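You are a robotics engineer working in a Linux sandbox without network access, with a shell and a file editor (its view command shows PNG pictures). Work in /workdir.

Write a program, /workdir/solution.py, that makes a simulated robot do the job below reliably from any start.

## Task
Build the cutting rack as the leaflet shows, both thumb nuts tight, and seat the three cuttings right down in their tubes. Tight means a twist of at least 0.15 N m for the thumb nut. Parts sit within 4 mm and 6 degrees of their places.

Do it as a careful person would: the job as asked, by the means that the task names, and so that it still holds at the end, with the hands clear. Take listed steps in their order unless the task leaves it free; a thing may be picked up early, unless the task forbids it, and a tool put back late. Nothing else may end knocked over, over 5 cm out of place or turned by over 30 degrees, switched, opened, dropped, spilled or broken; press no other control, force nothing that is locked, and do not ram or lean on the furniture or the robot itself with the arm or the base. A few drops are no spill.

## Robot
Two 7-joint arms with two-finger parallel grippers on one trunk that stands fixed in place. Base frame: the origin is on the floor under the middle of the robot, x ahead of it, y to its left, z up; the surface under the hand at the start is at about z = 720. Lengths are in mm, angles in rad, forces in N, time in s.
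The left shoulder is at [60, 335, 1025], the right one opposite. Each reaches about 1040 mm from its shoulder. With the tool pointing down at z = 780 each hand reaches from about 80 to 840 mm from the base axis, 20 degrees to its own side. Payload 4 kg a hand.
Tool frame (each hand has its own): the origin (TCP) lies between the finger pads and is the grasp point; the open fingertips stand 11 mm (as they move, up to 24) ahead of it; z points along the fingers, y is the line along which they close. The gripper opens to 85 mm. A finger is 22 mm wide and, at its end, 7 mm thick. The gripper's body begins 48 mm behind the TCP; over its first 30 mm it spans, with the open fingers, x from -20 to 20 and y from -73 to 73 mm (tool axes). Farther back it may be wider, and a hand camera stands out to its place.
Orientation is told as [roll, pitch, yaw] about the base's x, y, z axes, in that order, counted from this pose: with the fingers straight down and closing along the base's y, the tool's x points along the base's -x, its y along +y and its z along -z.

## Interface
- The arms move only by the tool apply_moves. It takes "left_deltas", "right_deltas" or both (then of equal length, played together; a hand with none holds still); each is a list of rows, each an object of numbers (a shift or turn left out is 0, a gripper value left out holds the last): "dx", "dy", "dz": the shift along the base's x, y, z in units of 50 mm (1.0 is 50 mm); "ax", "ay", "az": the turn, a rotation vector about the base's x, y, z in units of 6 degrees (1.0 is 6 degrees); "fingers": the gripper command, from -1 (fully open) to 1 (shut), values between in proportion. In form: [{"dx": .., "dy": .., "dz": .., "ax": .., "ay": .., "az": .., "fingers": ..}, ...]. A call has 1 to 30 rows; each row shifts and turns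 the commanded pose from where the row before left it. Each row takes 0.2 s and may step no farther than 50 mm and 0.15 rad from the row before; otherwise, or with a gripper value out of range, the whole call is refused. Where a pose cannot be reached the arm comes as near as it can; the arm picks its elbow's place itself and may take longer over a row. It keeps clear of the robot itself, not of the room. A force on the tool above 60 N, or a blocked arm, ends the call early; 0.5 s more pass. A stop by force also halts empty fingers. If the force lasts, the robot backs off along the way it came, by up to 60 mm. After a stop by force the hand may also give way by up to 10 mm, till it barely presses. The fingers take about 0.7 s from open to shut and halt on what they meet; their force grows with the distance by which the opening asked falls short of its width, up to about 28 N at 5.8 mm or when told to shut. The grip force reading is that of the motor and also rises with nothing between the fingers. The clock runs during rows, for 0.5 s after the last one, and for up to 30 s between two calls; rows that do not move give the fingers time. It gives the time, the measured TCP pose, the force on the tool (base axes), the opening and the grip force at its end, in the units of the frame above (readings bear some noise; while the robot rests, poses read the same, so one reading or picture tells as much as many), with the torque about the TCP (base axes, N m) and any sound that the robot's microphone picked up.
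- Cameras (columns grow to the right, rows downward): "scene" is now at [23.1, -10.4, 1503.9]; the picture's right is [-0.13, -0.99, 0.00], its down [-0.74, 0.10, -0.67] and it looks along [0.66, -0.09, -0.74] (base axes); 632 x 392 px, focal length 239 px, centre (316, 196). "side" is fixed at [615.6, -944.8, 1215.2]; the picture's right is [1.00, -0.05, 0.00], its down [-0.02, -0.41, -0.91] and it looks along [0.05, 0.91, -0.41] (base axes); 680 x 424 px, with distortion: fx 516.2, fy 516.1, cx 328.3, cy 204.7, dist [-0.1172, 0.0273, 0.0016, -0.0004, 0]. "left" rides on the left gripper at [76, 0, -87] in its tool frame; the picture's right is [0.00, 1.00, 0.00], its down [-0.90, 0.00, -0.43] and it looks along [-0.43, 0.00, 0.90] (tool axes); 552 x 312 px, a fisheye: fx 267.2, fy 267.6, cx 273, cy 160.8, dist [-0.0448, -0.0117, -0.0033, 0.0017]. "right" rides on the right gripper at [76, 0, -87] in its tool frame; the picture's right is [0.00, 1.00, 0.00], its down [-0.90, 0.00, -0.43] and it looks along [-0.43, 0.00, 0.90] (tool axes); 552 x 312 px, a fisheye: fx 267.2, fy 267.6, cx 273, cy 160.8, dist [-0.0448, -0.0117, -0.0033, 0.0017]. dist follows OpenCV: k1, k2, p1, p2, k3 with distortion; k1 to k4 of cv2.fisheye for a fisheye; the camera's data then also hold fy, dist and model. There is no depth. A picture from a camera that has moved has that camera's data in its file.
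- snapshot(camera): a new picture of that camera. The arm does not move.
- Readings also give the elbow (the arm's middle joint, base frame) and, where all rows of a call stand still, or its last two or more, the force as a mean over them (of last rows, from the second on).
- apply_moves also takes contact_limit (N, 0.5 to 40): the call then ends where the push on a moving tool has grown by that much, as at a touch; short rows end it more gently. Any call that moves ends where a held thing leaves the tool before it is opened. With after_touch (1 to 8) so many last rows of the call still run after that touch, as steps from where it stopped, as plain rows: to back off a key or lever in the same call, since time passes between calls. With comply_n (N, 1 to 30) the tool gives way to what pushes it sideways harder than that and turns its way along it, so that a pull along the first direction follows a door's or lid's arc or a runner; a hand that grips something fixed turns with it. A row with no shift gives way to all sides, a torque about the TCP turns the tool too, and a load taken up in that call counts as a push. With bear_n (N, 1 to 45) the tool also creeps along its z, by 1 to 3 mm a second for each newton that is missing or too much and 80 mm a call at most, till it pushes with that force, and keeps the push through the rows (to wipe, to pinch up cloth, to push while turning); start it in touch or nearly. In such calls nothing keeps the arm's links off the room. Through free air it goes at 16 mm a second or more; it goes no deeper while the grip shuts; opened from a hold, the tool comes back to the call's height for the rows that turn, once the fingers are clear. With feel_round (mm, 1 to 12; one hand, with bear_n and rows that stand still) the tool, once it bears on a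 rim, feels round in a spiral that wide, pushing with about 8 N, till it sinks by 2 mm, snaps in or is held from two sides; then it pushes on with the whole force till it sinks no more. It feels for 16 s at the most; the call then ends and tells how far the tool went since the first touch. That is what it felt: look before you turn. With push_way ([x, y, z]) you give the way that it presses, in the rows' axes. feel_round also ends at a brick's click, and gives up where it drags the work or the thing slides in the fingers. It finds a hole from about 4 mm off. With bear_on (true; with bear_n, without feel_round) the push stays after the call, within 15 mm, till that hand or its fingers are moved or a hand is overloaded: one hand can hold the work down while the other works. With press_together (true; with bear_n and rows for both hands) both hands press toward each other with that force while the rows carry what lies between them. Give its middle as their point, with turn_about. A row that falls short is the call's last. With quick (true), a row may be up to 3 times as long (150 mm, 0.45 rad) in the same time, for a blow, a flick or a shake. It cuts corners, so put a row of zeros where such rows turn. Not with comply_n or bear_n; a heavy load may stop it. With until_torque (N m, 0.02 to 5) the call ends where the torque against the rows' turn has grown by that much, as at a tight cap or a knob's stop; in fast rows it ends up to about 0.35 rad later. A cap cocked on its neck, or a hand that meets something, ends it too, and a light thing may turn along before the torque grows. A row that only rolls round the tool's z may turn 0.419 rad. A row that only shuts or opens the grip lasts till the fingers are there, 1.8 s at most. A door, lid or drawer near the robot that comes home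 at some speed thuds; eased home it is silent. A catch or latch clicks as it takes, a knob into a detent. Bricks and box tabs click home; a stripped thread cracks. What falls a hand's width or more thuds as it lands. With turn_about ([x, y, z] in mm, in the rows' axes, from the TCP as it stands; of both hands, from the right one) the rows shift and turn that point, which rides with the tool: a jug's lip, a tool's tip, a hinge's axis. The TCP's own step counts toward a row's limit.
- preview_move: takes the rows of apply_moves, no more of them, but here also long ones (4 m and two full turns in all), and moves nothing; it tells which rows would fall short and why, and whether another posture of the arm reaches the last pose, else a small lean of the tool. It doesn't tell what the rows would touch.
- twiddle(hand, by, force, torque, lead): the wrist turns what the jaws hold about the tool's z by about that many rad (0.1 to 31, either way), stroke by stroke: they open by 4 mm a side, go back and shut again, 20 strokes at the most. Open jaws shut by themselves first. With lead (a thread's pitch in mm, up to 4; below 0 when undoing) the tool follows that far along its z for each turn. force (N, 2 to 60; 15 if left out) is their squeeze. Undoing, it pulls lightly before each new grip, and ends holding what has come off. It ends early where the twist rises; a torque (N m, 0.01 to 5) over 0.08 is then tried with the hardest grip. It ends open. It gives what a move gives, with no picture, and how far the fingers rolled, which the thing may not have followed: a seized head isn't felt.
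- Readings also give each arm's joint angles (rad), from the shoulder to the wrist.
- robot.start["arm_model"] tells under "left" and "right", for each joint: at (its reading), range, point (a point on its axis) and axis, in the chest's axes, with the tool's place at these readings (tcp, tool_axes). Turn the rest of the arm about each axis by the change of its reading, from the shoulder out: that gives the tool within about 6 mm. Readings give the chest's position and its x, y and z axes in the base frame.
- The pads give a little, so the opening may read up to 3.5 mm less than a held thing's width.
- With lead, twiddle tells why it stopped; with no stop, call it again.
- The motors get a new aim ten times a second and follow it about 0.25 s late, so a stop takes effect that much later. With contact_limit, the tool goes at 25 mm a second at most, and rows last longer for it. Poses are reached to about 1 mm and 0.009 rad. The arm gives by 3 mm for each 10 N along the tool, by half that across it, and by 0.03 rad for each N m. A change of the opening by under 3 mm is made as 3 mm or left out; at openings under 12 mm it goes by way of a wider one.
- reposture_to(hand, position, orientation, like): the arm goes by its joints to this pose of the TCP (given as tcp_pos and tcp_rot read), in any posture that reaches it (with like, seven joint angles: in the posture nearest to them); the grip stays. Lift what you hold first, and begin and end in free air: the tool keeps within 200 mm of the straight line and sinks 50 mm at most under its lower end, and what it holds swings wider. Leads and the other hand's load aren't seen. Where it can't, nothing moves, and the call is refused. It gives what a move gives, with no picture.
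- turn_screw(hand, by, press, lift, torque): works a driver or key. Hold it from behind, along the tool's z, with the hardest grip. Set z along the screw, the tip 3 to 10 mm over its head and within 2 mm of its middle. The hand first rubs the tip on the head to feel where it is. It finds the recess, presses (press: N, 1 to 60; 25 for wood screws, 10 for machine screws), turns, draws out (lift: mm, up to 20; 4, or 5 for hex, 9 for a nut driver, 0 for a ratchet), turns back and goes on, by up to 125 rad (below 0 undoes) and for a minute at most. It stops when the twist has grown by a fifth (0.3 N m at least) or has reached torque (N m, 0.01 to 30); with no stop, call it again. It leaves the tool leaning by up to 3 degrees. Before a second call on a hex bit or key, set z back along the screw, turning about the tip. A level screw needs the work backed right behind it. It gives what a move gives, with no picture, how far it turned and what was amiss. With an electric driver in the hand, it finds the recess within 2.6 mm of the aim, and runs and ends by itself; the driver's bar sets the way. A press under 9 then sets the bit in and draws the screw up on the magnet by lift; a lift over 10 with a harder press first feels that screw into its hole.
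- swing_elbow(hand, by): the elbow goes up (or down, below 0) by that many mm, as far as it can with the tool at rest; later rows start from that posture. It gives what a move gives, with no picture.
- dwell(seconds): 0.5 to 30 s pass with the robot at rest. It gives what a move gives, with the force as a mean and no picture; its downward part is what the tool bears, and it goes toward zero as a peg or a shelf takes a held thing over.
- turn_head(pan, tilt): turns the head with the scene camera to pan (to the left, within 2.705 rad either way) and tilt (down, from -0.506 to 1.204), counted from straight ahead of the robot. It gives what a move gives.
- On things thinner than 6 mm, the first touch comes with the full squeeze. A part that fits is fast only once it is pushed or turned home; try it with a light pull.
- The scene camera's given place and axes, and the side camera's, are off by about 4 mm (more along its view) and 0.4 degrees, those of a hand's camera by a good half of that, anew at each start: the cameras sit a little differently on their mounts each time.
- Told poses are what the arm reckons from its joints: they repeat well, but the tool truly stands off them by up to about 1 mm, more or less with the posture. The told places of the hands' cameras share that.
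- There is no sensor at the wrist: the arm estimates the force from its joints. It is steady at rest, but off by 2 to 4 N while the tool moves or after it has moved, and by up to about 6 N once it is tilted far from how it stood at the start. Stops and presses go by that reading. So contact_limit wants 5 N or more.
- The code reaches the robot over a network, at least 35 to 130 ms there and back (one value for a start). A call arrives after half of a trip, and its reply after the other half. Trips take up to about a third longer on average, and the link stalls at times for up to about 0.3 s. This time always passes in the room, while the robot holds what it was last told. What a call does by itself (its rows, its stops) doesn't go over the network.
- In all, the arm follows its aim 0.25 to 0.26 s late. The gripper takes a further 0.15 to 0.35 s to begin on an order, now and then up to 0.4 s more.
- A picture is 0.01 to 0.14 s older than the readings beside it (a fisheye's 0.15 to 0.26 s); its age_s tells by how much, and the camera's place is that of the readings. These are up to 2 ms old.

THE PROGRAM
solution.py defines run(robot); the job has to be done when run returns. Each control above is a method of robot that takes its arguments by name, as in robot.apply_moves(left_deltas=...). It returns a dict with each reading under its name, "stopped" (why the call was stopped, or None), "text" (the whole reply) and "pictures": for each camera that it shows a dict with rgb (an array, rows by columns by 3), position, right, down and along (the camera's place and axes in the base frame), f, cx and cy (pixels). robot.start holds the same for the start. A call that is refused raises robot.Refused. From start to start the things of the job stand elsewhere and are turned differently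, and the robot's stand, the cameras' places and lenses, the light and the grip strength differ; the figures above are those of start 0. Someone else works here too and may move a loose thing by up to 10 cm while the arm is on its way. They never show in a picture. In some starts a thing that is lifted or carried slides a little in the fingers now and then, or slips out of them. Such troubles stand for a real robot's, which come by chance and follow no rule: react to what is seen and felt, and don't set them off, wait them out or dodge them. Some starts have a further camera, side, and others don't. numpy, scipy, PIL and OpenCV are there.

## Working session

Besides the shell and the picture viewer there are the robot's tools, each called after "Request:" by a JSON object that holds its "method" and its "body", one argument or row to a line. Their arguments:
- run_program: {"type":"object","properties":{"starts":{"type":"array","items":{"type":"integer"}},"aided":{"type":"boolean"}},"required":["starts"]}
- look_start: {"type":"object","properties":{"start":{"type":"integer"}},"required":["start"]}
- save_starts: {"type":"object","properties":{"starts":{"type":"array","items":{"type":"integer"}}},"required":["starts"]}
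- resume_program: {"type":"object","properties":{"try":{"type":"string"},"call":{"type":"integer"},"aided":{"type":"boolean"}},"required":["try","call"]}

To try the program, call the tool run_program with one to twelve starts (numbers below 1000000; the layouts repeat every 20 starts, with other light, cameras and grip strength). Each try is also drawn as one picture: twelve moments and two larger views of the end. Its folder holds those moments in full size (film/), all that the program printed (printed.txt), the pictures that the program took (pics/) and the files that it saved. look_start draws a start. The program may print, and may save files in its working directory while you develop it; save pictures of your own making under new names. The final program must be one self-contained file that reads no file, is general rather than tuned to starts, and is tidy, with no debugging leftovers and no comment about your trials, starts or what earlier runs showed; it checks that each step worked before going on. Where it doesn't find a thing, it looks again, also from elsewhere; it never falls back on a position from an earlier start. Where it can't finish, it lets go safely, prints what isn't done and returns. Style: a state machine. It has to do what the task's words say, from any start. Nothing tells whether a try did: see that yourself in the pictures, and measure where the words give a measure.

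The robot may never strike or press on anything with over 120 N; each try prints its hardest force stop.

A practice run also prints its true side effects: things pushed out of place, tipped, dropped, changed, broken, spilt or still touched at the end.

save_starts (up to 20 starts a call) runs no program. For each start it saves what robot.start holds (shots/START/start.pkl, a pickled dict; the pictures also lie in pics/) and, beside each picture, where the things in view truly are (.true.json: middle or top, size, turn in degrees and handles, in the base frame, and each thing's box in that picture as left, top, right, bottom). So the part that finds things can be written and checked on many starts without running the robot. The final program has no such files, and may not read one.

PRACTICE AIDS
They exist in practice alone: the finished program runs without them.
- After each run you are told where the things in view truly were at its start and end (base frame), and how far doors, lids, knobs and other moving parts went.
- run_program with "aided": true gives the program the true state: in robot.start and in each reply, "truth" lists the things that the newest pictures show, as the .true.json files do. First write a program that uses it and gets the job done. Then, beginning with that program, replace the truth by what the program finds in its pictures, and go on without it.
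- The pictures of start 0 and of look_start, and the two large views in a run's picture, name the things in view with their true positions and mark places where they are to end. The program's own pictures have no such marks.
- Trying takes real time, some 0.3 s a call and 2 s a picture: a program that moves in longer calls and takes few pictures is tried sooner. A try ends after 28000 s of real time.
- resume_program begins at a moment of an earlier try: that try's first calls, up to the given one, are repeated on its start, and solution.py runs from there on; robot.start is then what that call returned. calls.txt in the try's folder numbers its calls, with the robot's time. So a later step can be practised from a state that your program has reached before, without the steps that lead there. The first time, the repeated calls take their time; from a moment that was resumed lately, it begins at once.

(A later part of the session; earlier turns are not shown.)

Request:
{"method": "run_program", "body": {
  "starts": [152,153,154,155,156,157,158,159,160,161,162,163],
  "aided": true
}}

```text
start 152: the program ran to its end; ended at 1903 s after 734 calls; force stops 0; side effects: cuttings ivy on the floor; cuttings tube1 broken; picture: runs/048_start152/film.png
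truly, at the start (base frame, mm): rack upright middle [703.0, 235.0, 777.0], turned -90.0 degrees; rack upright middle [703.0, 160.0, 777.0], turned -90.0 degrees; tube rail middle [848.0, -75.0, 749.0], turned -90.0 degrees; rooting tube middle [698.0, -290.0, 778.0], turned -90.0 degrees; rooting tube middle [698.0, -359.0, 778.0], turned -90.0 degrees; rooting tube middle [698.0, -428.0, 778.0], turned -90.0 degrees; ivy cutting middle [612.0, -363.0, 779.0], turned -90.0 degrees; nerve plant cutting middle [613.0, -432.0, 775.0], turned -90.0 degrees; peperomia cutting middle [615.0, -296.0, 780.0], turned -90.0 degrees; thumb nut middle [608.0, 235.0, 739.0], turned -90.0 degrees; thumb nut middle [608.0, 160.0, 739.0], turned -90.0 degrees
truly, at the end (base frame, mm): rack upright middle [718.0, 15.0, 784.0], turned -91.0 degrees; rack upright middle [718.0, -164.0, 783.0], turned -91.0 degrees; tube rail middle [718.0, -75.0, 815.0], turned -90.0 degrees; rooting tube middle [718.0, -28.0, 793.0], turned -75.0 degrees; rooting tube middle [-27114.0, -7337.0, -60025.0], turned 99.0 degrees; rooting tube middle [718.0, -120.0, 793.0], turned 61.0 degrees; ivy cutting middle [81.0, -824.0, 13.0], turned 114.0 degrees; nerve plant cutting middle [613.0, -432.0, 775.0], turned -90.0 degrees; peperomia cutting middle [720.0, -118.0, 840.0], turned -36.0 degrees; thumb nut middle [718.0, 15.0, 827.0], turned -99.0 degrees; thumb nut middle [718.0, -164.0, 827.0], turned -119.0 degrees
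left upright: dropped by the harness
right thumb nut: stands up to 0.25 N m
left thumb nut: stands up to 0.30 N m
middle tube: dropped by the harness
middle tube: a closer look does not show the part
middle tube: a closer look does not show the part
middle tube: a closer look does not show the part
middle tube: a closer look does not show the part
middle tube: a closer look does not show the part
middle tube: a closer look does not show the part
middle tube: a closer look does not show the part
HARNESS SKIPS middle tube
right tube: dropped by the harness
green cutting: dropped by the harness
green cutting: no free green cutting is in sight
green cutting: no free green cutting is in sight
green cutting: no free green cutting is in sight
green cutting: no free green cutting is in sight
green cutting: no free green cutting is in sight
green cutting: no free green cutting is in sight
green cutting: no free green cutting is in sight
HARNESS SKIPS green cutting
yellow cutting: the fingers shut at 26.0 mm
yellow cutting: the fingers shut at 31.3 mm
g: the rack was leaning
The rack is built, both nuts are tight and the cuttings are seated.

start 153: the program ran to its end; ended at 1532 s after 547 calls; force stops 0; side effects: cuttings tube1 broken; picture: runs/048_start153/film.png
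truly, at the start (base frame, mm): rack upright middle [703.0, 235.0, 777.0], turned -90.0 degrees; rack upright middle [703.0, 160.0, 777.0], turned -90.0 degrees; tube rail middle [848.0, -75.0, 749.0], turned -90.0 degrees; rooting tube middle [698.0, -290.0, 778.0], turned -90.0 degrees; rooting tube middle [698.0, -359.0, 778.0], turned -90.0 degrees; rooting tube middle [698.0, -428.0, 778.0], turned -90.0 degrees; ivy cutting middle [612.0, -363.0, 779.0], turned -90.0 degrees; nerve plant cutting middle [613.0, -432.0, 775.0], turned -90.0 degrees; peperomia cutting middle [615.0, -296.0, 780.0], turned -90.0 degrees; thumb nut middle [608.0, 235.0, 739.0], turned -90.0 degrees; thumb nut middle [608.0, 160.0, 739.0], turned -90.0 degrees; plant guide card middle [524.0, -881.0, 829.0], turned -158.0 degrees; clip jar lid middle [474.0, -965.0, 879.0], turned to 220.0 degrees (shut 0.0, open 220.0); plastic beaker middle [379.0, -944.0, 801.0], turned 180.0 degrees; plant guide card middle [107.0, -883.0, 829.0], turned -174.0 degrees; marble pebble middle [319.0, -953.0, 768.0], turned 7.0 degrees
truly, at the end (base frame, mm): rack upright middle [718.0, 15.0, 783.0], turned -91.0 degrees; rack upright middle [718.0, -164.0, 783.0], turned -91.0 degrees; tube rail middle [718.0, -74.0, 815.0], turned -90.0 degrees; rooting tube middle [718.0, -28.0, 793.0], turned -75.0 degrees; rooting tube middle [-27123.0, -7366.0, -59978.0], turned -169.0 degrees; rooting tube middle [718.0, -120.0, 793.0], turned -60.0 degrees; ivy cutting middle [716.0, -27.0, 839.0], turned -72.0 degrees; nerve plant cutting middle [613.0, -432.0, 775.0], turned -90.0 degrees; peperomia cutting middle [720.0, -120.0, 840.0], turned -77.0 degrees; thumb nut middle [718.0, 15.0, 827.0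], turned -136.0 degrees; thumb nut middle [718.0, -164.0, 827.0], turned -136.0 degrees
truly, parts that move: clip jar lid turns from 0 (shut) to 220 (open) degrees: 220 at the start, 220 to 220 on the way, 220 at the end
left upright: dropped by the harness
right thumb nut: stands up to 0.35 N m
left thumb nut: stands up to 0.24 N m
middle tube: dropped by the harness
middle tube: a closer look does not show the part
middle tube: a closer look does not show the part
middle tube: a closer look does not show the part
middle tube: a closer look does not show the part
middle tube: a closer look does not show the part
middle tube: a closer look does not show the part
middle tube: a closer look does not show the part
HARNESS SKIPS middle tube
green cutting: dropped by the harness
g: the rack was leaning
The rack is built, both nuts are tight and the cuttings are seated.

start 154: the program ran to its end; ended at 774 s after 403 calls; force stops 0; side effects: none; picture: runs/048_start154/film.png
truly, at the start (base frame, mm): rack upright middle [703.0, 235.0, 777.0], turned -90.0 degrees; rack upright middle [703.0, 160.0, 777.0], turned -90.0 degrees; tube rail middle [848.0, -75.0, 749.0], turned -90.0 degrees; rooting tube middle [698.0, -290.0, 778.0], turned -90.0 degrees; rooting tube middle [698.0, -359.0, 778.0], turned -90.0 degrees; rooting tube middle [698.0, -428.0, 778.0], turned -90.0 degrees; ivy cutting middle [612.0, -363.0, 779.0], turned -90.0 degrees; nerve plant cutting middle [613.0, -432.0, 775.0], turned -90.0 degrees; peperomia cutting middle [615.0, -296.0, 780.0], turned -90.0 degrees; thumb nut middle [608.0, 235.0, 739.0], turned -90.0 degrees; thumb nut middle [608.0, 160.0, 739.0], turned -90.0 degrees; cutting rack base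 middle [718.0, -75.0, 742.0], turned -90.0 degrees; cutting rack board middle [728.0, -75.0, 749.0], turned -90.0 degrees
truly, at the end (base frame, mm): rack upright middle [719.0, 15.0, 783.0], turned -90.0 degrees; rack upright middle [719.0, -165.0, 783.0], turned -90.0 degrees; tube rail middle [719.0, -75.0, 815.0], turned -90.0 degrees; rooting tube middle [719.0, -29.0, 793.0], turned -75.0 degrees; rooting tube middle [719.0, -76.0, 793.0], turned -60.0 degrees; rooting tube middle [719.0, -122.0, 793.0], turned -69.0 degrees; ivy cutting middle [718.0, -27.0, 839.0], turned -87.0 degrees; nerve plant cutting middle [719.0, -74.0, 835.0], turned -91.0 degrees; peperomia cutting middle [717.0, -122.0, 840.0], turned 120.0 degrees; thumb nut middle [719.0, 15.0, 833.0], turned -106.0 degrees; thumb nut middle [719.0, -165.0, 833.0], turned -88.0 degrees
left upright: dropped by the harness
right thumb nut: the part slipped out of the fingers
yellow cutting: dropped by the harness
yellow cutting: the part lies a little differently
The rack is built, both nuts are tight and the cuttings are seated.

start 155: the program ran to its end; ended at 1062 s after 531 calls; force stops 0; side effects: none; picture: runs/048_start155/film.png
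truly, at the start (base frame, mm): rack upright middle [703.0, 235.0, 777.0], turned -90.0 degrees; rack upright middle [703.0, 160.0, 777.0], turned -90.0 degrees; tube rail middle [848.0, -75.0, 749.0], turned -90.0 degrees; rooting tube middle [698.0, -290.0, 778.0], turned -90.0 degrees; rooting tube middle [698.0, -359.0, 778.0], turned -90.0 degrees; rooting tube middle [698.0, -428.0, 778.0], turned -90.0 degrees; ivy cutting middle [612.0, -362.0, 779.0], turned -90.0 degrees; nerve plant cutting middle [613.0, -432.0, 775.0], turned -90.0 degrees; peperomia cutting middle [615.0, -295.0, 780.0], turned -90.0 degrees; thumb nut middle [608.0, 235.0, 739.0], turned -90.0 degrees; thumb nut middle [608.0, 160.0, 739.0], turned -90.0 degrees; cutting rack base middle [718.0, -75.0, 742.0], turned -90.0 degrees; cutting rack board middle [728.0, -75.0, 749.0], turned -90.0 degrees
truly, at the end (base frame, mm): rack upright middle [719.0, 15.0, 783.0], turned -89.0 degrees; rack upright middle [719.0, -165.0, 783.0], turned -89.0 degrees; tube rail middle [720.0, -75.0, 815.0], turned -90.0 degrees; rooting tube middle [720.0, -29.0, 793.0], turned 5.0 degrees; rooting tube middle [720.0, -75.0, 793.0], turned -60.0 degrees; rooting tube middle [720.0, -121.0, 793.0], turned -24.0 degrees; ivy cutting middle [719.0, -27.0, 839.0], turned -90.0 degrees; nerve plant cutting middle [719.0, -74.0, 835.0], turned -90.0 degrees; peperomia cutting middle [722.0, -120.0, 840.0], turned -62.0 degrees; thumb nut middle [719.0, 15.0, 833.0], turned -106.0 degrees; thumb nut middle [719.0, -165.0, 833.0], turned -84.0 degrees
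right upright: dropped by the harness
left upright: dropped by the harness
right thumb nut: dropped by the harness
right thumb nut: the part is not where it was seen
left tube: dropped by the harness
left tube: the part lies a little differently
right tube: dropped by the harness
g: the rack was leaning
The rack is built, both nuts are tight and the cuttings are seated.

start 156: the program ran to its end; ended at 1157 s after 584 calls; force stops 0; side effects: cuttings ivy on the floor; picture: runs/048_start156/film.png
truly, at the start (base frame, mm): rack upright middle [703.0, 235.0, 777.0], turned -90.0 degrees; rack upright middle [703.0, 160.0, 777.0], turned -90.0 degrees; tube rail middle [848.0, -75.0, 749.0], turned -90.0 degrees; rooting tube middle [698.0, -290.0, 778.0], turned -90.0 degrees; rooting tube middle [698.0, -359.0, 778.0], turned -90.0 degrees; rooting tube middle [698.0, -428.0, 778.0], turned -90.0 degrees; ivy cutting middle [612.0, -363.0, 779.0], turned -90.0 degrees; nerve plant cutting middle [613.0, -432.0, 775.0], turned -90.0 degrees; peperomia cutting middle [615.0, -296.0, 780.0], turned -90.0 degrees; thumb nut middle [608.0, 235.0, 739.0], turned -90.0 degrees; thumb nut middle [608.0, 160.0, 739.0], turned -90.0 degrees; cutting rack base middle [718.0, -75.0, 742.0], turned -90.0 degrees; cutting rack board middle [728.0, -75.0, 749.0], turned -90.0 degrees
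truly, at the end (base frame, mm): rack upright middle [718.0, 15.0, 783.0], turned -89.0 degrees; rack upright middle [718.0, -165.0, 783.0], turned -89.0 degrees; tube rail middle [718.0, -74.0, 815.0], turned -90.0 degrees; rooting tube middle [718.0, -29.0, 793.0], turned -75.0 degrees; rooting tube middle [719.0, -74.0, 793.0], turned -56.0 degrees; rooting tube middle [718.0, -121.0, 793.0], turned -65.0 degrees; ivy cutting middle [382.0, 66.0, 14.0], turned 134.0 degrees; nerve plant cutting middle [719.0, -76.0, 835.0], turned 87.0 degrees; peperomia cutting middle [716.0, -121.0, 840.0], turned 116.0 degrees; thumb nut middle [718.0, 15.0, 833.0], turned -106.0 degrees; thumb nut middle [718.0, -165.0, 833.0], turned -88.0 degrees
green cutting: dropped by the harness
green cutting: no free green cutting is in sight
green cutting: no free green cutting is in sight
green cutting: no free green cutting is in sight
green cutting: no free green cutting is in sight
green cutting: no free green cutting is in sight
green cutting: no free green cutting is in sight
green cutting: no free green cutting is in sight
HARNESS SKIPS green cutting
pink cutting: dropped by the harness
yellow cutting: the fingers shut at 26.0 mm
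yellow cutting: the fingers shut at 31.7 mm
yellow cutting: the fingers shut at 30.7 mm
yellow cutting: the fingers shut at 31.7 mm
yellow cutting: dropped by the harness
yellow cutting: a closer look does not show the part
yellow cutting: the part lies a little differently
The rack is built, both nuts are tight and the cuttings are seated.

start 157: the program ran to its end; ended at 1258 s after 566 calls; force stops 0; side effects: none; picture: runs/048_start157/film.png
truly, at the start (base frame, mm): rack upright middle [703.0, 235.0, 777.0], turned -90.0 degrees; rack upright middle [703.0, 160.0, 777.0], turned -90.0 degrees; tube rail middle [848.0, -75.0, 749.0], turned -90.0 degrees; rooting tube middle [698.0, -290.0, 778.0], turned -90.0 degrees; rooting tube middle [698.0, -359.0, 778.0], turned -90.0 degrees; rooting tube middle [698.0, -428.0, 778.0], turned -90.0 degrees; ivy cutting middle [612.0, -362.0, 779.0], turned -90.0 degrees; nerve plant cutting middle [613.0, -432.0, 775.0], turned -90.0 degrees; peperomia cutting middle [615.0, -295.0, 780.0], turned -90.0 degrees; thumb nut middle [608.0, 235.0, 739.0], turned -90.0 degrees; thumb nut middle [608.0, 160.0, 739.0], turned -90.0 degrees; cutting rack base middle [718.0, -75.0, 742.0], turned -90.0 degrees; cutting rack board middle [728.0, -75.0, 749.0], turned -90.0 degrees
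truly, at the end (base frame, mm): rack upright middle [719.0, 16.0, 783.0], turned -89.0 degrees; rack upright middle [719.0, -164.0, 783.0], turned -90.0 degrees; tube rail middle [719.0, -74.0, 815.0], turned -90.0 degrees; rooting tube middle [719.0, -28.0, 793.0], turned -75.0 degrees; rooting tube middle [718.0, -74.0, 793.0], turned -60.0 degrees; rooting tube middle [720.0, -120.0, 793.0], turned 29.0 degrees; ivy cutting middle [716.0, -28.0, 839.0], turned -33.0 degrees; nerve plant cutting middle [718.0, -73.0, 835.0], turned -90.0 degrees; peperomia cutting middle [721.0, -119.0, 840.0], turned -40.0 degrees; thumb nut middle [719.0, 16.0, 833.0], turned -73.0 degrees; thumb nut middle [719.0, -164.0, 833.0], turned -103.0 degrees
left upright: dropped by the harness
middle tube: dropped by the harness
middle tube: a closer look does not show the part
middle tube: a closer look does not show the part
middle tube: a closer look does not show the part
middle tube: a closer look does not show the part
middle tube: the part lies a little differently
right tube: dropped by the harness
green cutting: dropped by the harness
g: the rack was leaning
The rack is built, both nuts are tight and the cuttings are seated.

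start 158: the program ran to its end; ended at 1081 s after 525 calls; force stops 0; side effects: none; picture: runs/048_start158/film.png
truly, at the start (base frame, mm): rack upright middle [703.0, 235.0, 777.0], turned -90.0 degrees; rack upright middle [703.0, 160.0, 777.0], turned -90.0 degrees; tube rail middle [848.0, -75.0, 749.0], turned -90.0 degrees; rooting tube middle [698.0, -290.0, 778.0], turned -90.0 degrees; rooting tube middle [698.0, -359.0, 778.0], turned -90.0 degrees; rooting tube middle [698.0, -428.0, 778.0], turned -90.0 degrees; ivy cutting middle [612.0, -363.0, 779.0], turned -90.0 degrees; nerve plant cutting middle [613.0, -432.0, 775.0], turned -90.0 degrees; peperomia cutting middle [615.0, -296.0, 780.0], turned -90.0 degrees; thumb nut middle [608.0, 235.0, 739.0], turned -90.0 degrees; thumb nut middle [608.0, 160.0, 739.0], turned -90.0 degrees; cutting rack base middle [718.0, -75.0, 742.0], turned -90.0 degrees
truly, at the end (base frame, mm): rack upright middle [717.0, 14.0, 783.0], turned -90.0 degrees; rack upright middle [718.0, -166.0, 783.0], turned -90.0 degrees; tube rail middle [718.0, -76.0, 815.0], turned -90.0 degrees; rooting tube middle [717.0, -29.0, 793.0], turned -64.0 degrees; rooting tube middle [718.0, -75.0, 793.0], turned -84.0 degrees; rooting tube middle [718.0, -121.0, 793.0], turned -45.0 degrees; ivy cutting middle [716.0, -27.0, 839.0], turned -92.0 degrees; nerve plant cutting middle [718.0, -74.0, 835.0], turned -87.0 degrees; peperomia cutting middle [716.0, -121.0, 840.0], turned 119.0 degrees; thumb nut middle [717.0, 14.0, 833.0], turned -50.0 degrees; thumb nut middle [718.0, -166.0, 833.0], turned -58.0 degrees
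right thumb nut: dropped by the harness
left thumb nut: the fingers shut at 0.0 mm
left tube: dropped by the harness
middle tube: dropped by the harness
yellow cutting: the fingers shut at 33.6 mm
yellow cutting: dropped by the harness
yellow cutting: something is in the way of the fingers
yellow cutting: the part lies a little differently
The rack is built, both nuts are tight and the cuttings are seated.

start 159: the program ran to its end; ended at 934 s after 458 calls; force stops 0; side effects: none; picture: runs/048_start159/film.png
truly, at the start (base frame, mm): rack upright middle [703.0, 235.0, 777.0], turned -90.0 degrees; rack upright middle [703.0, 160.0, 777.0], turned -90.0 degrees; tube rail middle [848.0, -75.0, 749.0], turned -90.0 degrees; rooting tube middle [698.0, -290.0, 778.0], turned -90.0 degrees; rooting tube middle [698.0, -359.0, 778.0], turned -90.0 degrees; rooting tube middle [698.0, -428.0, 778.0], turned -90.0 degrees; ivy cutting middle [612.0, -363.0, 779.0], turned -90.0 degrees; nerve plant cutting middle [613.0, -432.0, 775.0], turned -90.0 degrees; peperomia cutting middle [615.0, -296.0, 780.0], turned -90.0 degrees; thumb nut middle [608.0, 235.0, 739.0], turned -90.0 degrees; thumb nut middle [608.0, 160.0, 739.0], turned -90.0 degrees; cutting rack base middle [718.0, -75.0, 742.0], turned -90.0 degrees; cutting rack board middle [728.0, -75.0, 749.0], turned -90.0 degrees
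truly, at the end (base frame, mm): rack upright middle [719.0, 15.0, 783.0], turned -89.0 degrees; rack upright middle [719.0, -164.0, 783.0], turned -90.0 degrees; tube rail middle [718.0, -74.0, 815.0], turned -90.0 degrees; rooting tube middle [719.0, -28.0, 793.0], turned -74.0 degrees; rooting tube middle [719.0, -74.0, 793.0], turned -59.0 degrees; rooting tube middle [720.0, -120.0, 793.0], turned -34.0 degrees; ivy cutting middle [719.0, -27.0, 839.0], turned -88.0 degrees; nerve plant cutting middle [718.0, -73.0, 835.0], turned -89.0 degrees; peperomia cutting middle [721.0, -119.0, 840.0], turned -64.0 degrees; thumb nut middle [719.0, 15.0, 833.0], turned -111.0 degrees; thumb nut middle [719.0, -164.0, 833.0], turned -88.0 degrees
rail: the part slipped out of the fingers
left thumb nut: dropped by the harness
right tube: dropped by the harness
right tube: a closer look does not show the part
right tube: a closer look does not show the part
yellow cutting: dropped by the harness
g: the rack was leaning
The rack is built, both nuts are tight and the cuttings are seated.

start 160: the program ran to its end; ended at 1000 s after 474 calls; force stops 0; side effects: none; picture: runs/048_start160/film.png
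truly, at the start (base frame, mm): rack upright middle [703.0, 235.0, 777.0], turned -90.0 degrees; rack upright middle [703.0, 160.0, 777.0], turned -90.0 degrees; tube rail middle [848.0, -75.0, 749.0], turned -90.0 degrees; rooting tube middle [698.0, -290.0, 778.0], turned -90.0 degrees; rooting tube middle [698.0, -359.0, 778.0], turned -90.0 degrees; rooting tube middle [698.0, -428.0, 778.0], turned -90.0 degrees; ivy cutting middle [612.0, -363.0, 779.0], turned -90.0 degrees; nerve plant cutting middle [613.0, -432.0, 775.0], turned -90.0 degrees; peperomia cutting middle [615.0, -296.0, 780.0], turned -90.0 degrees; thumb nut middle [608.0, 235.0, 739.0], turned -90.0 degrees; thumb nut middle [608.0, 160.0, 739.0], turned -90.0 degrees; cutting rack base middle [718.0, -75.0, 742.0], turned -90.0 degrees
truly, at the end (base frame, mm): rack upright middle [719.0, 15.0, 783.0], turned -90.0 degrees; rack upright middle [719.0, -165.0, 783.0], turned -90.0 degrees; tube rail middle [719.0, -75.0, 815.0], turned -90.0 degrees; rooting tube middle [720.0, -28.0, 793.0], turned -75.0 degrees; rooting tube middle [719.0, -75.0, 793.0], turned -62.0 degrees; rooting tube middle [720.0, -120.0, 793.0], turned -5.0 degrees; ivy cutting middle [719.0, -26.0, 839.0], turned -86.0 degrees; nerve plant cutting middle [719.0, -73.0, 835.0], turned -90.0 degrees; peperomia cutting middle [722.0, -120.0, 840.0], turned -90.0 degrees; thumb nut middle [719.0, 15.0, 833.0], turned -107.0 degrees; thumb nut middle [719.0, -165.0, 833.0], turned 3.0 degrees
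rail: dropped by the harness
right thumb nut: dropped by the harness
right tube: dropped by the harness
green cutting: dropped by the harness
green cutting: the part lies a little differently
The rack is built, both nuts are tight and the cuttings are seated.

start 161: the program ran to its end; ended at 1870 s after 787 calls; force stops 0; side effects: cuttings pink on the floor; picture: runs/048_start161/film.png
truly, at the start (base frame, mm): rack upright middle [703.0, 235.0, 777.0], turned -90.0 degrees; rack upright middle [703.0, 160.0, 777.0], turned -90.0 degrees; tube rail middle [848.0, -75.0, 749.0], turned -90.0 degrees; rooting tube middle [698.0, -290.0, 778.0], turned -90.0 degrees; rooting tube middle [698.0, -359.0, 778.0], turned -90.0 degrees; rooting tube middle [698.0, -428.0, 778.0], turned -90.0 degrees; ivy cutting middle [612.0, -362.0, 779.0], turned -90.0 degrees; nerve plant cutting middle [613.0, -432.0, 775.0], turned -90.0 degrees; peperomia cutting middle [615.0, -295.0, 780.0], turned -90.0 degrees; thumb nut middle [608.0, 235.0, 739.0], turned -90.0 degrees; thumb nut middle [608.0, 160.0, 739.0], turned -90.0 degrees; cutting rack base middle [718.0, -75.0, 742.0], turned -90.0 degrees; cutting rack board middle [728.0, -75.0, 749.0], turned -90.0 degrees
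truly, at the end (base frame, mm): rack upright middle [718.0, 15.0, 783.0], turned -90.0 degrees; rack upright middle [717.0, -166.0, 783.0], turned -90.0 degrees; tube rail middle [717.0, -76.0, 815.0], turned -90.0 degrees; rooting tube middle [717.0, -30.0, 793.0], turned -75.0 degrees; rooting tube middle [718.0, -77.0, 793.0], turned 80.0 degrees; rooting tube middle [719.0, -122.0, 793.0], turned -166.0 degrees; ivy cutting middle [625.0, -331.0, 745.0], turned -92.0 degrees; nerve plant cutting middle [23.0, -932.0, 13.0], turned 80.0 degrees; peperomia cutting middle [719.0, -120.0, 840.0], turned -15.0 degrees; thumb nut middle [718.0, 15.0, 833.0], turned -105.0 degrees; thumb nut middle [717.0, -166.0, 833.0], turned -118.0 degrees
truly, parts that move: clip jar lid turns from 0 (shut) to 220 (open) degrees: 220 at the start, 220 to 220 on the way, 220 at the end
middle tube: dropped by the harness
right tube: dropped by the harness
right tube: the part lies a little differently
right tube: the part does not sit in its place
green cutting: dropped by the harness
green cutting: there is no room to take hold of the part
green cutting: there is no room to take hold of the part
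green cutting: there is no room to take hold of the part
green cutting: a closer look does not show the part
green cutting: a closer look does not show the part
green cutting: no free green cutting is in sight
green cutting: a closer look does not show the part
HARNESS SKIPS green cutting
pink cutting: dropped by the harness
pink cutting: no free pink cutting is in sight
pink cutting: no free pink cutting is in sight
pink cutting: a closer look does not show the part
pink cutting: a closer look does not show the part
pink cutting: no free pink cutting is in sight
pink cutting: a closer look does not show the part
pink cutting: no free pink cutting is in sight
HARNESS SKIPS pink cutting
yellow cutting: the fingers shut at 26.0 mm
yellow cutting: the fingers shut at 31.6 mm
yellow cutting: the part does not sit in its place
g: the rack was leaning
The rack is built, both nuts are tight and the cuttings are seated.

start 162: the program ran to its end; ended at 774 s after 384 calls; force stops 0; side effects: none; picture: runs/048_start162/film.png
truly, at the start (base frame, mm): rack upright middle [703.0, 235.0, 777.0], turned -90.0 degrees; rack upright middle [703.0, 160.0, 777.0], turned -90.0 degrees; tube rail middle [848.0, -75.0, 749.0], turned -90.0 degrees; rooting tube middle [698.0, -290.0, 778.0], turned -90.0 degrees; rooting tube middle [698.0, -359.0, 778.0], turned -90.0 degrees; rooting tube middle [698.0, -428.0, 778.0], turned -90.0 degrees; ivy cutting middle [612.0, -363.0, 779.0], turned -90.0 degrees; nerve plant cutting middle [613.0, -432.0, 775.0], turned -90.0 degrees; peperomia cutting middle [615.0, -296.0, 780.0], turned -90.0 degrees; thumb nut middle [608.0, 235.0, 739.0], turned -90.0 degrees; thumb nut middle [608.0, 160.0, 739.0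], turned -90.0 degrees; cutting rack base middle [718.0, -75.0, 742.0], turned -90.0 degrees; cutting rack board middle [728.0, -75.0, 749.0], turned -90.0 degrees
truly, at the end (base frame, mm): rack upright middle [719.0, 15.0, 783.0], turned -90.0 degrees; rack upright middle [719.0, -165.0, 783.0], turned -90.0 degrees; tube rail middle [720.0, -75.0, 815.0], turned -90.0 degrees; rooting tube middle [720.0, -29.0, 793.0], turned -75.0 degrees; rooting tube middle [719.0, -75.0, 793.0], turned -61.0 degrees; rooting tube middle [719.0, -121.0, 793.0], turned -62.0 degrees; ivy cutting middle [718.0, -29.0, 839.0], turned -16.0 degrees; nerve plant cutting middle [719.0, -73.0, 835.0], turned -90.0 degrees; peperomia cutting middle [722.0, -120.0, 840.0], turned -54.0 degrees; thumb nut middle [719.0, 15.0, 833.0], turned -139.0 degrees; thumb nut middle [719.0, -165.0, 833.0], turned -104.0 degrees
left thumb nut: dropped by the harness
middle tube: dropped by the harness
green cutting: dropped by the harness
yellow cutting: dropped by the harness
The rack is built, both nuts are tight and the cuttings are seated.

start 163: the program ran to its end; ended at 979 s after 476 calls; force stops 0; side effects: none; picture: runs/048_start163/film.png
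truly, at the start (base frame, mm): rack upright middle [703.0, 235.0, 777.0], turned -90.0 degrees; rack upright middle [703.0, 160.0, 777.0], turned -90.0 degrees; tube rail middle [848.0, -75.0, 749.0], turned -90.0 degrees; rooting tube middle [698.0, -290.0, 778.0], turned -90.0 degrees; rooting tube middle [698.0, -359.0, 778.0], turned -90.0 degrees; rooting tube middle [698.0, -428.0, 778.0], turned -90.0 degrees; ivy cutting middle [612.0, -363.0, 779.0], turned -90.0 degrees; nerve plant cutting middle [613.0, -432.0, 775.0], turned -90.0 degrees; peperomia cutting middle [615.0, -296.0, 780.0], turned -90.0 degrees; thumb nut middle [608.0, 235.0, 739.0], turned -90.0 degrees; thumb nut middle [608.0, 160.0, 739.0], turned -90.0 degrees
truly, at the end (base frame, mm): rack upright middle [717.0, 15.0, 783.0], turned -88.0 degrees; rack upright middle [719.0, -165.0, 783.0], turned -90.0 degrees; tube rail middle [718.0, -75.0, 815.0], turned -90.0 degrees; rooting tube middle [719.0, -29.0, 793.0], turned -75.0 degrees; rooting tube middle [718.0, -75.0, 793.0], turned -61.0 degrees; rooting tube middle [719.0, -122.0, 793.0], turned -165.0 degrees; ivy cutting middle [717.0, -28.0, 839.0], turned -89.0 degrees; nerve plant cutting middle [718.0, -74.0, 835.0], turned -89.0 degrees; peperomia cutting middle [720.0, -120.0, 840.0], turned -48.0 degrees; thumb nut middle [717.0, 15.0, 833.0], turned -20.0 degrees; thumb nut middle [719.0, -165.0, 833.0], turned -90.0 degrees
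left upright: dropped by the harness
left thumb nut: the part does not sit in its place
right tube: dropped by the harness
yellow cutting: the fingers shut at 25.6 mm
yellow cutting: the fingers shut at 26.5 mm
yellow cutting: the fingers shut at 30.9 mm
yellow cutting: the fingers shut at 30.9 mm
The rack is built, both nuts are tight and the cuttings are seated.
```

```bash
cd /workdir; cat st.sh seg.sh; for r in 152 153; do echo == $r; grep -B9 -A3 "middle tube: dropped" runs/048_start$r/log.txt | cut -c1-200 | sed 's/j\[[^]]*\] e\[[^]]*\]//'; done; for r in 152 156; do echo == $r; grep -B6 -A1 "green cutting: dropped" runs/048_start$r/log.txt | cut -c1-220| sed 's/j\[[^]]*\] e\[[^]]*\]//'; done;  echo == 161; grep -B6 -A1 "pink cutting: dropped" runs/048_start161/log.txt | cut -c1-220| sed 's/j\[[^]]*\] e\[[^]]*\]//'
```

```text
#!/bin/bash
# st.sh run [t0 t1] : states, prints, searches, plans
awk -v a=${2:-0} -v b=${3:-99999} '$1+0>=a && $1+0<=b' runs/$1/log.txt | grep -E "PRINT|NOREACH|search|plan |MISS|NUDGE|LAY_DOWN|PUT_BACK|SEEK|STUDY|VERIFY" | sed -E "s/ +/ /g; s/\[ /[/g; s/\. / /g; s/\.\]/]/g" | cut -c1-${W:-230}
#!/bin/bash
# seg.sh run 'from' 'to' [pattern]
grep -E "${4:-PRINT|plan |search|NOREACH|PUT_BACK|LAY_DOWN}" runs/$1/log.txt | awk "/$2/{f=1} /$3/{f=0} f" | sed -E "s/ +/ /g; s/\[ /[/g; s/\. / /g; s/\.\]/]/g; s/; 0\.[0-2][0-9] \[[^]]*\] t[0-9]+//g; s/ err \[[^]]*\]//; s/\.0([],])/\1/g" | cut -c1-${W:-170}
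== 152
 921.1 PICK middle tube
 922.1     r apply_m 2  -> [ 673.7 -358.1  865.1] f[ 48   0 -88] y3.14  w52.4 F [-0.3, 0.4, 2.3] 
 925.3     r apply_m 13 {'contact_limit': 7.0} -> [ 690.7 -358.2  833.5] f[ 48   0 -88] y-3.14  w52.4 F [-0.5, 1.2, 0.9] 
 927.3     r apply_m 1  -> [ 690.8 -357.7  834. ] f[ 48   0 -88] y-3.14  w24.0 F [-0.6, 0.4, 0.2] 
 927.3 ALIGN middle tube
 929.9     r apply_m 10  -> [ 705.9 -164.4  956.9] f[ 43  17 -88] y-2.78  w24.0 F [-0.8, 1.1, 0.1] 
 931.1     r apply_m 1  -> [ 705.8 -164.1  956.9] f[ 44  17 -88] y-2.78  w33.2 F [-0.7, 1.1, 0.2] 
 932.6     r dwell 0 {'seconds': 1} -> [ 705.8 -164.1  956.9] f[ 44  17 -88] y-2.78  w33.2 F [-0.7, 1.3, 0.2] 
 934.0     r apply_m 1  -> [ 705.8 -164.1  956.9] f[ 44  17 -88] y-2.78  w0.0 F [-0.8, 1.2, 0.4] 
 934.0 PRINT middle tube: dropped by the harness
 934.0 SEEK middle tube
 935.7     r apply_m 1  -> [ 705.8 -164.1  956.9] f[ 44  17 -88] y-2.78  w85.2 F [-0.7, 1.2, 0.1] 
 938.6     r apply_m 11  -> [ 589.7 -322.9  962.1] f[ 57   0 -82] y-3.14  w85.2 F [2.5, 2.8, 1.5] 
== 153
 788.1 PICK middle tube
 789.1     r apply_m 2  -> [ 674.  -358.8  865.1] f[ 48   0 -88] y3.14  w52.5 F [0.6, 2.7, 0.7] 
 792.3     r apply_m 13 {'contact_limit': 7.0} -> [ 690.7 -358.8  833.9] f[ 48  -1 -88] y3.13  w52.5 F [-2.6, -0.5, 0.1] 
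 794.1     r apply_m 1  -> [ 690.6 -358.8  834. ] f[ 48  -1 -88] y3.13  w24.0 F [-2.6, -0.4, 0.2] 
 794.1 ALIGN middle tube
 796.7     r apply_m 10  -> [ 704.7 -165.5  956.4] f[ 44  17 -88] y-2.78  w24.0 F [-0.9, 2.1, 0.9] 
 797.8     r apply_m 1  -> [ 704.7 -165.4  956.6] f[ 44  17 -88] y-2.79  w32.6 F [-1.6, 2.2, 0.9] 
 799.4     r dwell 0 {'seconds': 1} -> [ 704.7 -165.4  956.5] f[ 44  17 -88] y-2.79  w32.6 F [-1.5, 2.2, 0.9] 
 800.7     r apply_m 1  -> [ 704.7 -165.4  956.5] f[ 44  17 -88] y-2.79  w0.0 F [-1.5, 2.2, 0.9] 
 800.7 PRINT middle tube: dropped by the harness
 800.7 SEEK middle tube
 802.5     r apply_m 1  -> [ 704.7 -165.4  956.6] f[ 44  17 -88] y-2.79  w84.8 F [-1.5, 2.2, 0.9] 
 805.3     r apply_m 11  -> [ 586.9 -324.2  962.5] f[ 56   0 -83] y-3.14  w84.8 F [0.0, 1.4, -0.6] 
== 152
1535.7     r apply_m 1  -> [ 596.4 -368.8  792.5] f[97 26  0] y-2.88  w25.2 F [2.2, 1.9, 0.4] 
1535.7 ALIGN green cutting
1537.1     r apply_m 4  -> [ 603.7 -345.8  886.5] f[96 27  0] y-2.87  w25.2 F [2.2, -0.5, -1.0] 
1538.2     r apply_m 1  -> [ 603.4 -345.8  886.6] f[96 28  0] y-2.86  w34.9 F [2.2, -0.3, -0.7] 
1539.8     r dwell 0 {'seconds': 1} -> [ 603.4 -345.8  886.5] f[96 28  0] y-2.86  w34.9 F [2.1, -0.3, -0.7]  heard: thud, thud
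1540.9     r apply_m 1  -> [ 603.4 -345.8  886.6] f[96 28  0] y-2.86  w0.0 F [2.1, -0.1, -0.7] 
1540.9 PRINT green cutting: dropped by the harness
1540.9 SEEK green cutting
== 156
 390.7     r apply_m 1  -> [ 596.2 -368.3  791.7] f[96 26  0] y-2.87  w25.2 F [-1.9, 2.2, -4.1] 
 390.7 ALIGN green cutting
 393.1     r apply_m 9  -> [ 632.8 -252.3  884.4] f[96 26  0] y-2.88  w25.2 F [-1.2, 3.0, -3.2] 
 394.3     r apply_m 1  -> [ 632.6 -252.2  884.6] f[96 26  0] y-2.87  w34.8 F [-1.0, 2.7, -3.2]  heard: thud
 395.9     r dwell 0 {'seconds': 1} -> [ 632.6 -252.2  884.7] f[96 26  0] y-2.88  w34.8 F [-1.1, 2.7, -3.3]  heard: thud, thud
 397.3     r apply_m 1  -> [ 632.6 -252.2  884.7] f[96 26  0] y-2.87  w0.0 F [-1.0, 2.6, -3.2] 
 397.3 PRINT green cutting: dropped by the harness
 397.3 SEEK green cutting
== 161
1153.0     r apply_m 1  -> [ 594.4 -438.9  791. ] f[96 27 -5] y-2.88  w25.2 F [-2.2, 1.2, -1.7] 
1153.0 ALIGN pink cutting
1157.1     r apply_m 14  -> [ 676.2 -170.2  906.6] f[96 26 -5] y-2.88  w25.2 F [-2.0, 3.1, -1.6] 
1159.0     r apply_m 1  -> [ 676.3 -169.   906.9] f[96 26 -5] y-2.87  w34.0 F [-1.3, 3.5, -1.6] 
1160.6     r dwell 0 {'seconds': 1} -> [ 676.3 -169.2  906.9] f[96 26 -5] y-2.87  w34.0 F [-1.4, 3.4, -1.5]  heard: thud, thud
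1161.9     r apply_m 1  -> [ 676.3 -169.2  906.8] f[96 26 -5] y-2.88  w0.0 F [-1.9, 4.1, -1.2]  heard: thud
1161.9 PRINT pink cutting: dropped by the harness
1161.9 SEEK pink cutting
```

```bash
cd /workdir; grep -H "slipped" runs/*/printed.txt | sed 's#runs/##; s#/printed.txt##; s#the part slipped out of the fingers##; s#_start#/#' | tr '\n' ' ' | cut -c1-2500; echo; ls -d runs/0[2-4]*_start* | wc -l
```

```text
025/11:left upright:  025/3:rail:  025/5:left upright:  025/6:left upright:  025/7:right thumb nut:  025/7:right thumb nut:  030/27:rail:  035/20:left thumb nut:  040/26:yellow cutting:  042/101:rail:  042/104:rail:  042/104:rail:  042/106:right thumb nut:  042/107:green cutting:  042/111:left upright:  043/128:left upright:  043/129:left upright:  044/135:right upright:  044/135:right thumb nut:  046/201:right thumb nut:  046/202:yellow cutting:  046/209:right thumb nut:  048/154:right thumb nut:  048/159:rail:  

117
```

```bash
cd /workdir; W=190 ./seg.sh 048_start161 'green cutting: dropped' 'HARNESS' 'PRINT|plan |search|NOREACH|PUT_BACK|LAY_DOWN|NUDGE' | head -40; echo; W=190 ./seg.sh 048_start157 'middle tube: dropped' 'right tube: dropped' | head -30
```

```text
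 615.5 PRINT green cutting: dropped by the harness
 646.0 search green cutting 4 26.4s 0.28 [628 -337 746] t83 TRUE [624, -333, 745] yaw -86.0 tilt 85
 674.3 search green cutting 4 16.5s 0.35 [627 -336 743] t84 TRUE [624, -333, 745] yaw -86.0 tilt 85
 674.3 NUDGE green cutting
 706.4 PRINT green cutting: there is no room to take hold of the part
 732.6 search green cutting 4 16.8s 0.34 [628 -343 746] t82 TRUE [624, -333, 745] yaw -86.0 tilt 85
 762.9 search green cutting 4 18.8s 0.35 [626 -336 744] t89 TRUE [624, -333, 745] yaw -86.0 tilt 85
 762.9 NUDGE green cutting
 794.3 PRINT green cutting: there is no room to take hold of the part
 829.6 search green cutting 4 11.7s 0.19 [628 -334 745] t83 TRUE [625, -332, 745] yaw -89.0 tilt 85
 853.2 search green cutting 4 24.3s 0.37 [628 -335 744] t83 TRUE [625, -332, 745] yaw -89.0 tilt 85
 853.2 NUDGE green cutting
 884.1 PRINT green cutting: there is no room to take hold of the part
 906.8 search green cutting 4 31.4s 0.29 [630 -334 746] t82 TRUE [625, -331, 745] yaw -92.0 tilt 85
 936.0 search green cutting 4 17.5s 0.23 [636 -335 742] t83 TRUE [625, -331, 745] yaw -92.0 tilt 85
 936.0 PRINT green cutting: a closer look does not show the part
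 974.4 search green cutting 4 18.3s 0.33 [629 -343 746] t82 TRUE [625, -331, 745] yaw -92.0 tilt 85
1004.5 search green cutting 4 15.8s 0.25 [628 -338 745] t83 TRUE [625, -331, 745] yaw -92.0 tilt 85
1004.5 PRINT green cutting: a closer look does not show the part
1045.7 search green cutting 4 15.6s 0.19 [646 -334 746] t76 TRUE [625, -331, 745] yaw -92.0 tilt 85
1045.7 PRINT green cutting: no free green cutting is in sight
1077.2 search green cutting 4 17.6s 0.27 [629 -333 746] t83 TRUE [625, -331, 745] yaw -92.0 tilt 85
1109.5 search green cutting 4 19.1s 0.30 [629 -335 743] t82 TRUE [625, -331, 745] yaw -92.0 tilt 85
1109.5 PRINT green cutting: a closer look does not show the part

 405.9 PRINT middle tube: dropped by the harness
 424.0 search tube 4 19.2s 0.35 [544 347 757] t50; 0.32 [712 -162 867] t1 TRUE [719, -28, 793] yaw -75.0 tilt 0
 454.4 search tube 4 24.5s 0.25 [711 -162 865] t1 TRUE [711, -162, 887] yaw -70.0 tilt 0
 454.4 PRINT middle tube: a closer look does not show the part
 494.8 search tube 4 24.8s 0.50 [527 43 757] t53; 0.48 [513 128 732] t91; 0.47 [515 6 734] t88; 0.41 [527 201 757] t52 TRUE [719, -28, 793] yaw -75.0 tilt 0
 537.6 search tube 4 0.6s 0.07 [515 43 733] t91 TRUE [719, -28, 793] yaw -75.0 tilt 0
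 537.6 PRINT middle tube: a closer look does not show the part
 563.1 search tube 4 13.7s 0.38 [911 -392 766] t1; 0.38 [888 -367 779] t1; 0.31 [920 142 757] t51 TRUE [698, -428, 778] yaw -90.0 tilt 0
 591.9 search tube 4 7.4s 0.03 [872 -377 779] t4 TRUE [698, -428, 778] yaw -90.0 tilt 0
 591.9 PRINT middle tube: a closer look does not show the part
 617.7 search tube 4 18.9s 0.35 [544 349 757] t50; 0.31 [504 60 768] t27; 0.31 [712 -162 867] t1 TRUE [719, -28, 793] yaw -75.0 tilt 0
 649.3 search tube 4 22.8s 0.22 [712 -161 865] t1 TRUE [719, -28, 793] yaw -75.0 tilt 0
 649.3 PRINT middle tube: a closer look does not show the part
 688.8 search tube 4 19.3s 0.52 [528 43 757] t53; 0.48 [821 -45 741] t90; 0.47 [514 125 732] t90; 0.46 [521 -4 744] t70 TRUE [719, -28, 793] yaw -75.0 tilt 0
 724.0 search tube 4 29.2s 0.52 [817 -40 744] t90 TRUE [819, -44, 744] yaw 120.0 tilt 90
 724.0 plan right 1.43 [813.6 -48.1 763.9] [19 40 -90] [611.4 -50 763.4] [36 -0 -93] w 24 goal [664 -50 743.9] ruled out [0, 0]
 749.0 PRINT middle tube: the part lies a little differently
 749.0 plan right 0.97 [813.2 -47.2 761.8] [33 17 -93] [611.4 -50 763.4] [36 0 -93] w 24 goal [664 -50 743.9] ruled out [0, 0]
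 758.3 LAY_DOWN middle tube
 767.9 plan right 1.85 [574 -50.4 760.4] [17 -0 -99] [700.6 -78.5 838.2] [95 26 -17] w 24 goal [718.6 -73.7 748 ] ruled out [0, 0]
 800.5 plan right 0.11 [691.4 -426.2 833.4] [48 0 -88] [713.4 -125.1 849 ] [34 34 -88] w 24 goal [718.7 -119.7 748 ] ruled out [0, 0]
```

```bash
cd /workdir; f() { grep -B$3 -A$4 "$2" runs/$1/log.txt | sed -E 's/j\[[^]]*\] e\[[^]]*\]//; s/ +/ /g; s/\[ /[/g' | cut -c1-215; }; f 048_start163 "left thumb nut: the part does not sit" 22 0; W=170 ./seg.sh 048_start163 'left thumb nut: the part does not sit' 'right tube' 'PRINT|plan |search|VERIFY' | head -6; echo; f 048_start161 "yellow cutting: the part does not sit" 16 0
```

```text
 327.3 fit thumb nut 0.81 [682.8 15.3 852. ] moved [-0.8 0.4 -0.1] [-0.1 -0.3 -0. ] tilt 0.5 TRUE [683.0, 15.0, 860.0] err [-0.2 0.3 -0.5] yaw -90.0 tilt 0
 327.3 fit thumb nut 0.80 [683.1 15.2 852.3] moved [-0.6 0.3 0.2] [-0.3 -1.3 -0.1] tilt 1.4 TRUE [683.0, 15.0, 860.0] err [-0.1 0.3 -0.2] yaw -90.0 tilt 0
 327.3 fit rack 0.64 [719.5 -75.4 751.7] moved [0.2 -1.3 -1.3] [-0.1 -0.2 0.3] tilt 0.2 
 327.3 fit upright 0.65 [719.8 14.6 751.6] moved [0.8 0. -0. ] [0.1 0.1 0.3] tilt 0.1 TRUE [719.0, 15.0, 783.0] err [0.8 -0.4 0.1] yaw -90.0 tilt 0
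 329.1 l apply_m 4 -> [715.6 17.5 869.9] f[25 -14 -96] y2.62 w23.9 F [0.4, 0.0, 0.3] 
 329.1 INSERT left thumb nut
 331.6 l apply_m 9 {'contact_limit': 15.0} -> [716.4 16.4 857.9] f[26 -15 -95] y2.61 w23.9 F [-1.1, 0.5, 5.9] 
 348.4 l apply_m 2 {'bear_n': 8, 'feel_round': 3, 'push_way': [0, 0, -1]} -> [717.5 15.5 856.9] f[27 -15 -95] y2.64 w23.9 F [-2.4, 0.9, 9.7] the left tool went since the first touch: [1.1, -0.9, -0.6]
 348.4 look 33 
 348.4 fit thumb nut 0.68 [722.3 12.9 827.5] moved [0.3 0. -0.3] [0.3 0.4 0. ] tilt 0.3 TRUE [722.0, 13.0, 836.0] err [0.3 -0.1 -1. ] yaw -89.0 tilt 5
 348.4 fit thumb nut 0.67 [721.9 13.1 829.2] moved [-0.1 0.2 1.4] [1.8 4. -0. ] tilt 3.5 TRUE [722.0, 13.0, 836.0] err [0.3 -0.1 0.7] yaw -89.0 tilt 5
 350.2 l apply_m 1 -> [717.6 15.9 857.1] f[27 -15 -95] y2.64 w52.1 F [0.5, 0.8, 1.0] 
 351.6 l apply_m 4 -> [705.3 24. 892.5] f[25 -15 -96] y2.62 w52.1 F [-0.6, 0.3, -1.0] 
 351.6 MISS [-0.4 1.4 -7.5] [0.5 0.5 -1. ]
 352.6 l apply_m 2 -> [705.9 22.8 899. ] f[26 -15 -95] y2.64 w52.1 F [1.4, 0.4, -0.4] 
 352.6 VERIFY left thumb nut
 352.6 look 34 
 352.6 fit rack 0.73 [719. -74.6 751.9] moved [-0.4 -0.5 -1. ] [0.1 -0.2 0.6] tilt 0.2 
 352.6 fit thumb nut 0.29 [717.8 16.6 826.1] moved [0. 1.3 0. ] [0.1 -0. 0. ] tilt 0.3 TRUE [725.0, 10.0, 832.0] err [-7.2 6.5 1.6] yaw -113.0 tilt 67
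 352.6 fit thumb nut 0.54 [727. 8.9 826.2] moved [9.3 -6.4 0.1] [-0.1 -0.2 -0.1] tilt 0.4 TRUE [725.0, 10.0, 832.0] err [2. -1.1 1.7] yaw -113.0 tilt 67
 352.6 fit thumb nut 0.53 [727. 8.9 827.3] moved [4.7 -4. -0.2] [-0.1 -0. -0. ] tilt 0.4 TRUE [725.0, 10.0, 832.0] err [2. -1.1 2.8] yaw -113.0 tilt 67
 352.6 fit thumb nut 0.54 [727.2 8.7 827.5] moved [4.9 -4.2 -0.1] [-0.1 -0. -0.1] tilt 0.4 TRUE [725.0, 10.0, 832.0] err [2.2 -1.3 3. ] yaw -113.0 tilt 67
 352.6 PRINT left thumb nut: the part does not sit in its place
 352.6 PRINT left thumb nut: the part does not sit in its place
 371.9 search thumb nut 4 16.3s 0.53 [726 11 831] t66 TRUE [725, 10, 832] yaw -113.0 tilt 67
 398.2 search thumb nut 4 12.4s 0.57 [725 10 832] t65 TRUE [725, 10, 832] yaw -113.0 tilt 67
 398.2 plan right 1.34 [724.1 7.8 850.5] [14 6 -99] [705.3 7.8 843.3] [81 47 -36] w 24 goal [719.3 15.9 827 ] ruled out [0, 0]
 451.3 VERIFY left thumb nut
 451.3 plan right 0.05 [691.3 -291.4 833.4] [46 12 -88] [712.7 -31.9 848.9] [42 24 -88] w 24 goal [719.3 -28.1 748 ] ruled out [0, 0]

1649.5 l apply_m 23 {'contact_limit': 9.0} -> [705.9 -115.4 854.4] f[97 -26 -2] y2.99 w25.6 F [-2.8, -0.1, 7.3] 
1666.2 l apply_m 2 {'bear_n': 8, 'feel_round': 3, 'push_way': [0, 0, -1]} -> [705.2 -114.1 853.9] f[96 -27 -1] y2.98 w25.6 F [-1.6, 1.6, 9.7] the left tool went since the first touch: [-0.5, 1.3, -0.5]
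1666.2 look 143 
1666.2 fit yellow cutting 0.82 [720.6 -118.6 843.6] moved [-0.4 0.2 -0.1] [0.7 1.3 -0.1] tilt 0.6 TRUE [720.0, -119.0, 843.0] err [0.6 0.3 2.1] yaw -28.0 tilt 1
1666.2 fit yellow cutting 0.82 [720.5 -118.5 843.7] moved [-0.5 0.3 0. ] [1.2 1.3 -0. ] tilt 1.1 TRUE [720.0, -119.0, 843.0] err [0.5 0.5 2.2] yaw -28.0 tilt 1
1667.8 l apply_m 1 -> [705.2 -113.9 853.6] f[96 -27 -1] y2.98 w34.4 F [-1.4, 1.2, 1.7] 
1669.1 l apply_m 4 -> [659.8 -101.6 846.7] f[97 -26 -3] y2.99 w34.4 F [-1.1, -0.1, 2.4] 
1669.1 MISS [-2. 0.3 -7.5] [0.2 1. 0.6]
1670.1 l apply_m 2 -> [662.1 -101.8 854.4] f[96 -27 -1] y2.98 w34.4 F [-1.7, -0.8, 1.9] 
1670.1 VERIFY yellow cutting
1670.1 look 144 
1670.1 fit rack 0.51 [722. -74.9 752.4] moved [2.2 0.5 -0.7] [-0.1 0.4 0. ] tilt 0.4 
1670.1 fit yellow cutting 0.54 [719.1 -121.9 832.8] moved [-3.5 -1.1 -6.7] [-0.6 -1.3 -0.1] tilt 1.1 TRUE [708.0, -117.0, 841.0] err [11.1 -4.8 -6.7] yaw -27.0 tilt 7
1670.1 fit yellow cutting 0.72 [709.7 -117.1 841.9] moved [-13. 3.7 2.4] [-0.6 -8. -2.6] tilt 7.6 TRUE [708.0, -117.0, 841.0] err [1.5 -0.1 2.3] yaw -27.0 tilt 7
1670.1 fit yellow cutting 0.56 [716.2 -120.2 835.8] moved [-4.4 -1.5 -7.8] [-1.1 -3.4 -0.2] tilt 3.3 TRUE [708.0, -117.0, 841.0] err [8.1 -3.2 -3.7] yaw -27.0 tilt 7
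1670.1 fit yellow cutting 0.73 [709.3 -117. 842.2] moved [-11.3 1.6 -1.4] [-1.4 -7.8 -1.9] tilt 7.7 TRUE [708.0, -117.0, 841.0] err [1.1 0. 2.7] yaw -27.0 tilt 7
1670.1 PRINT yellow cutting: the part does not sit in its place
```

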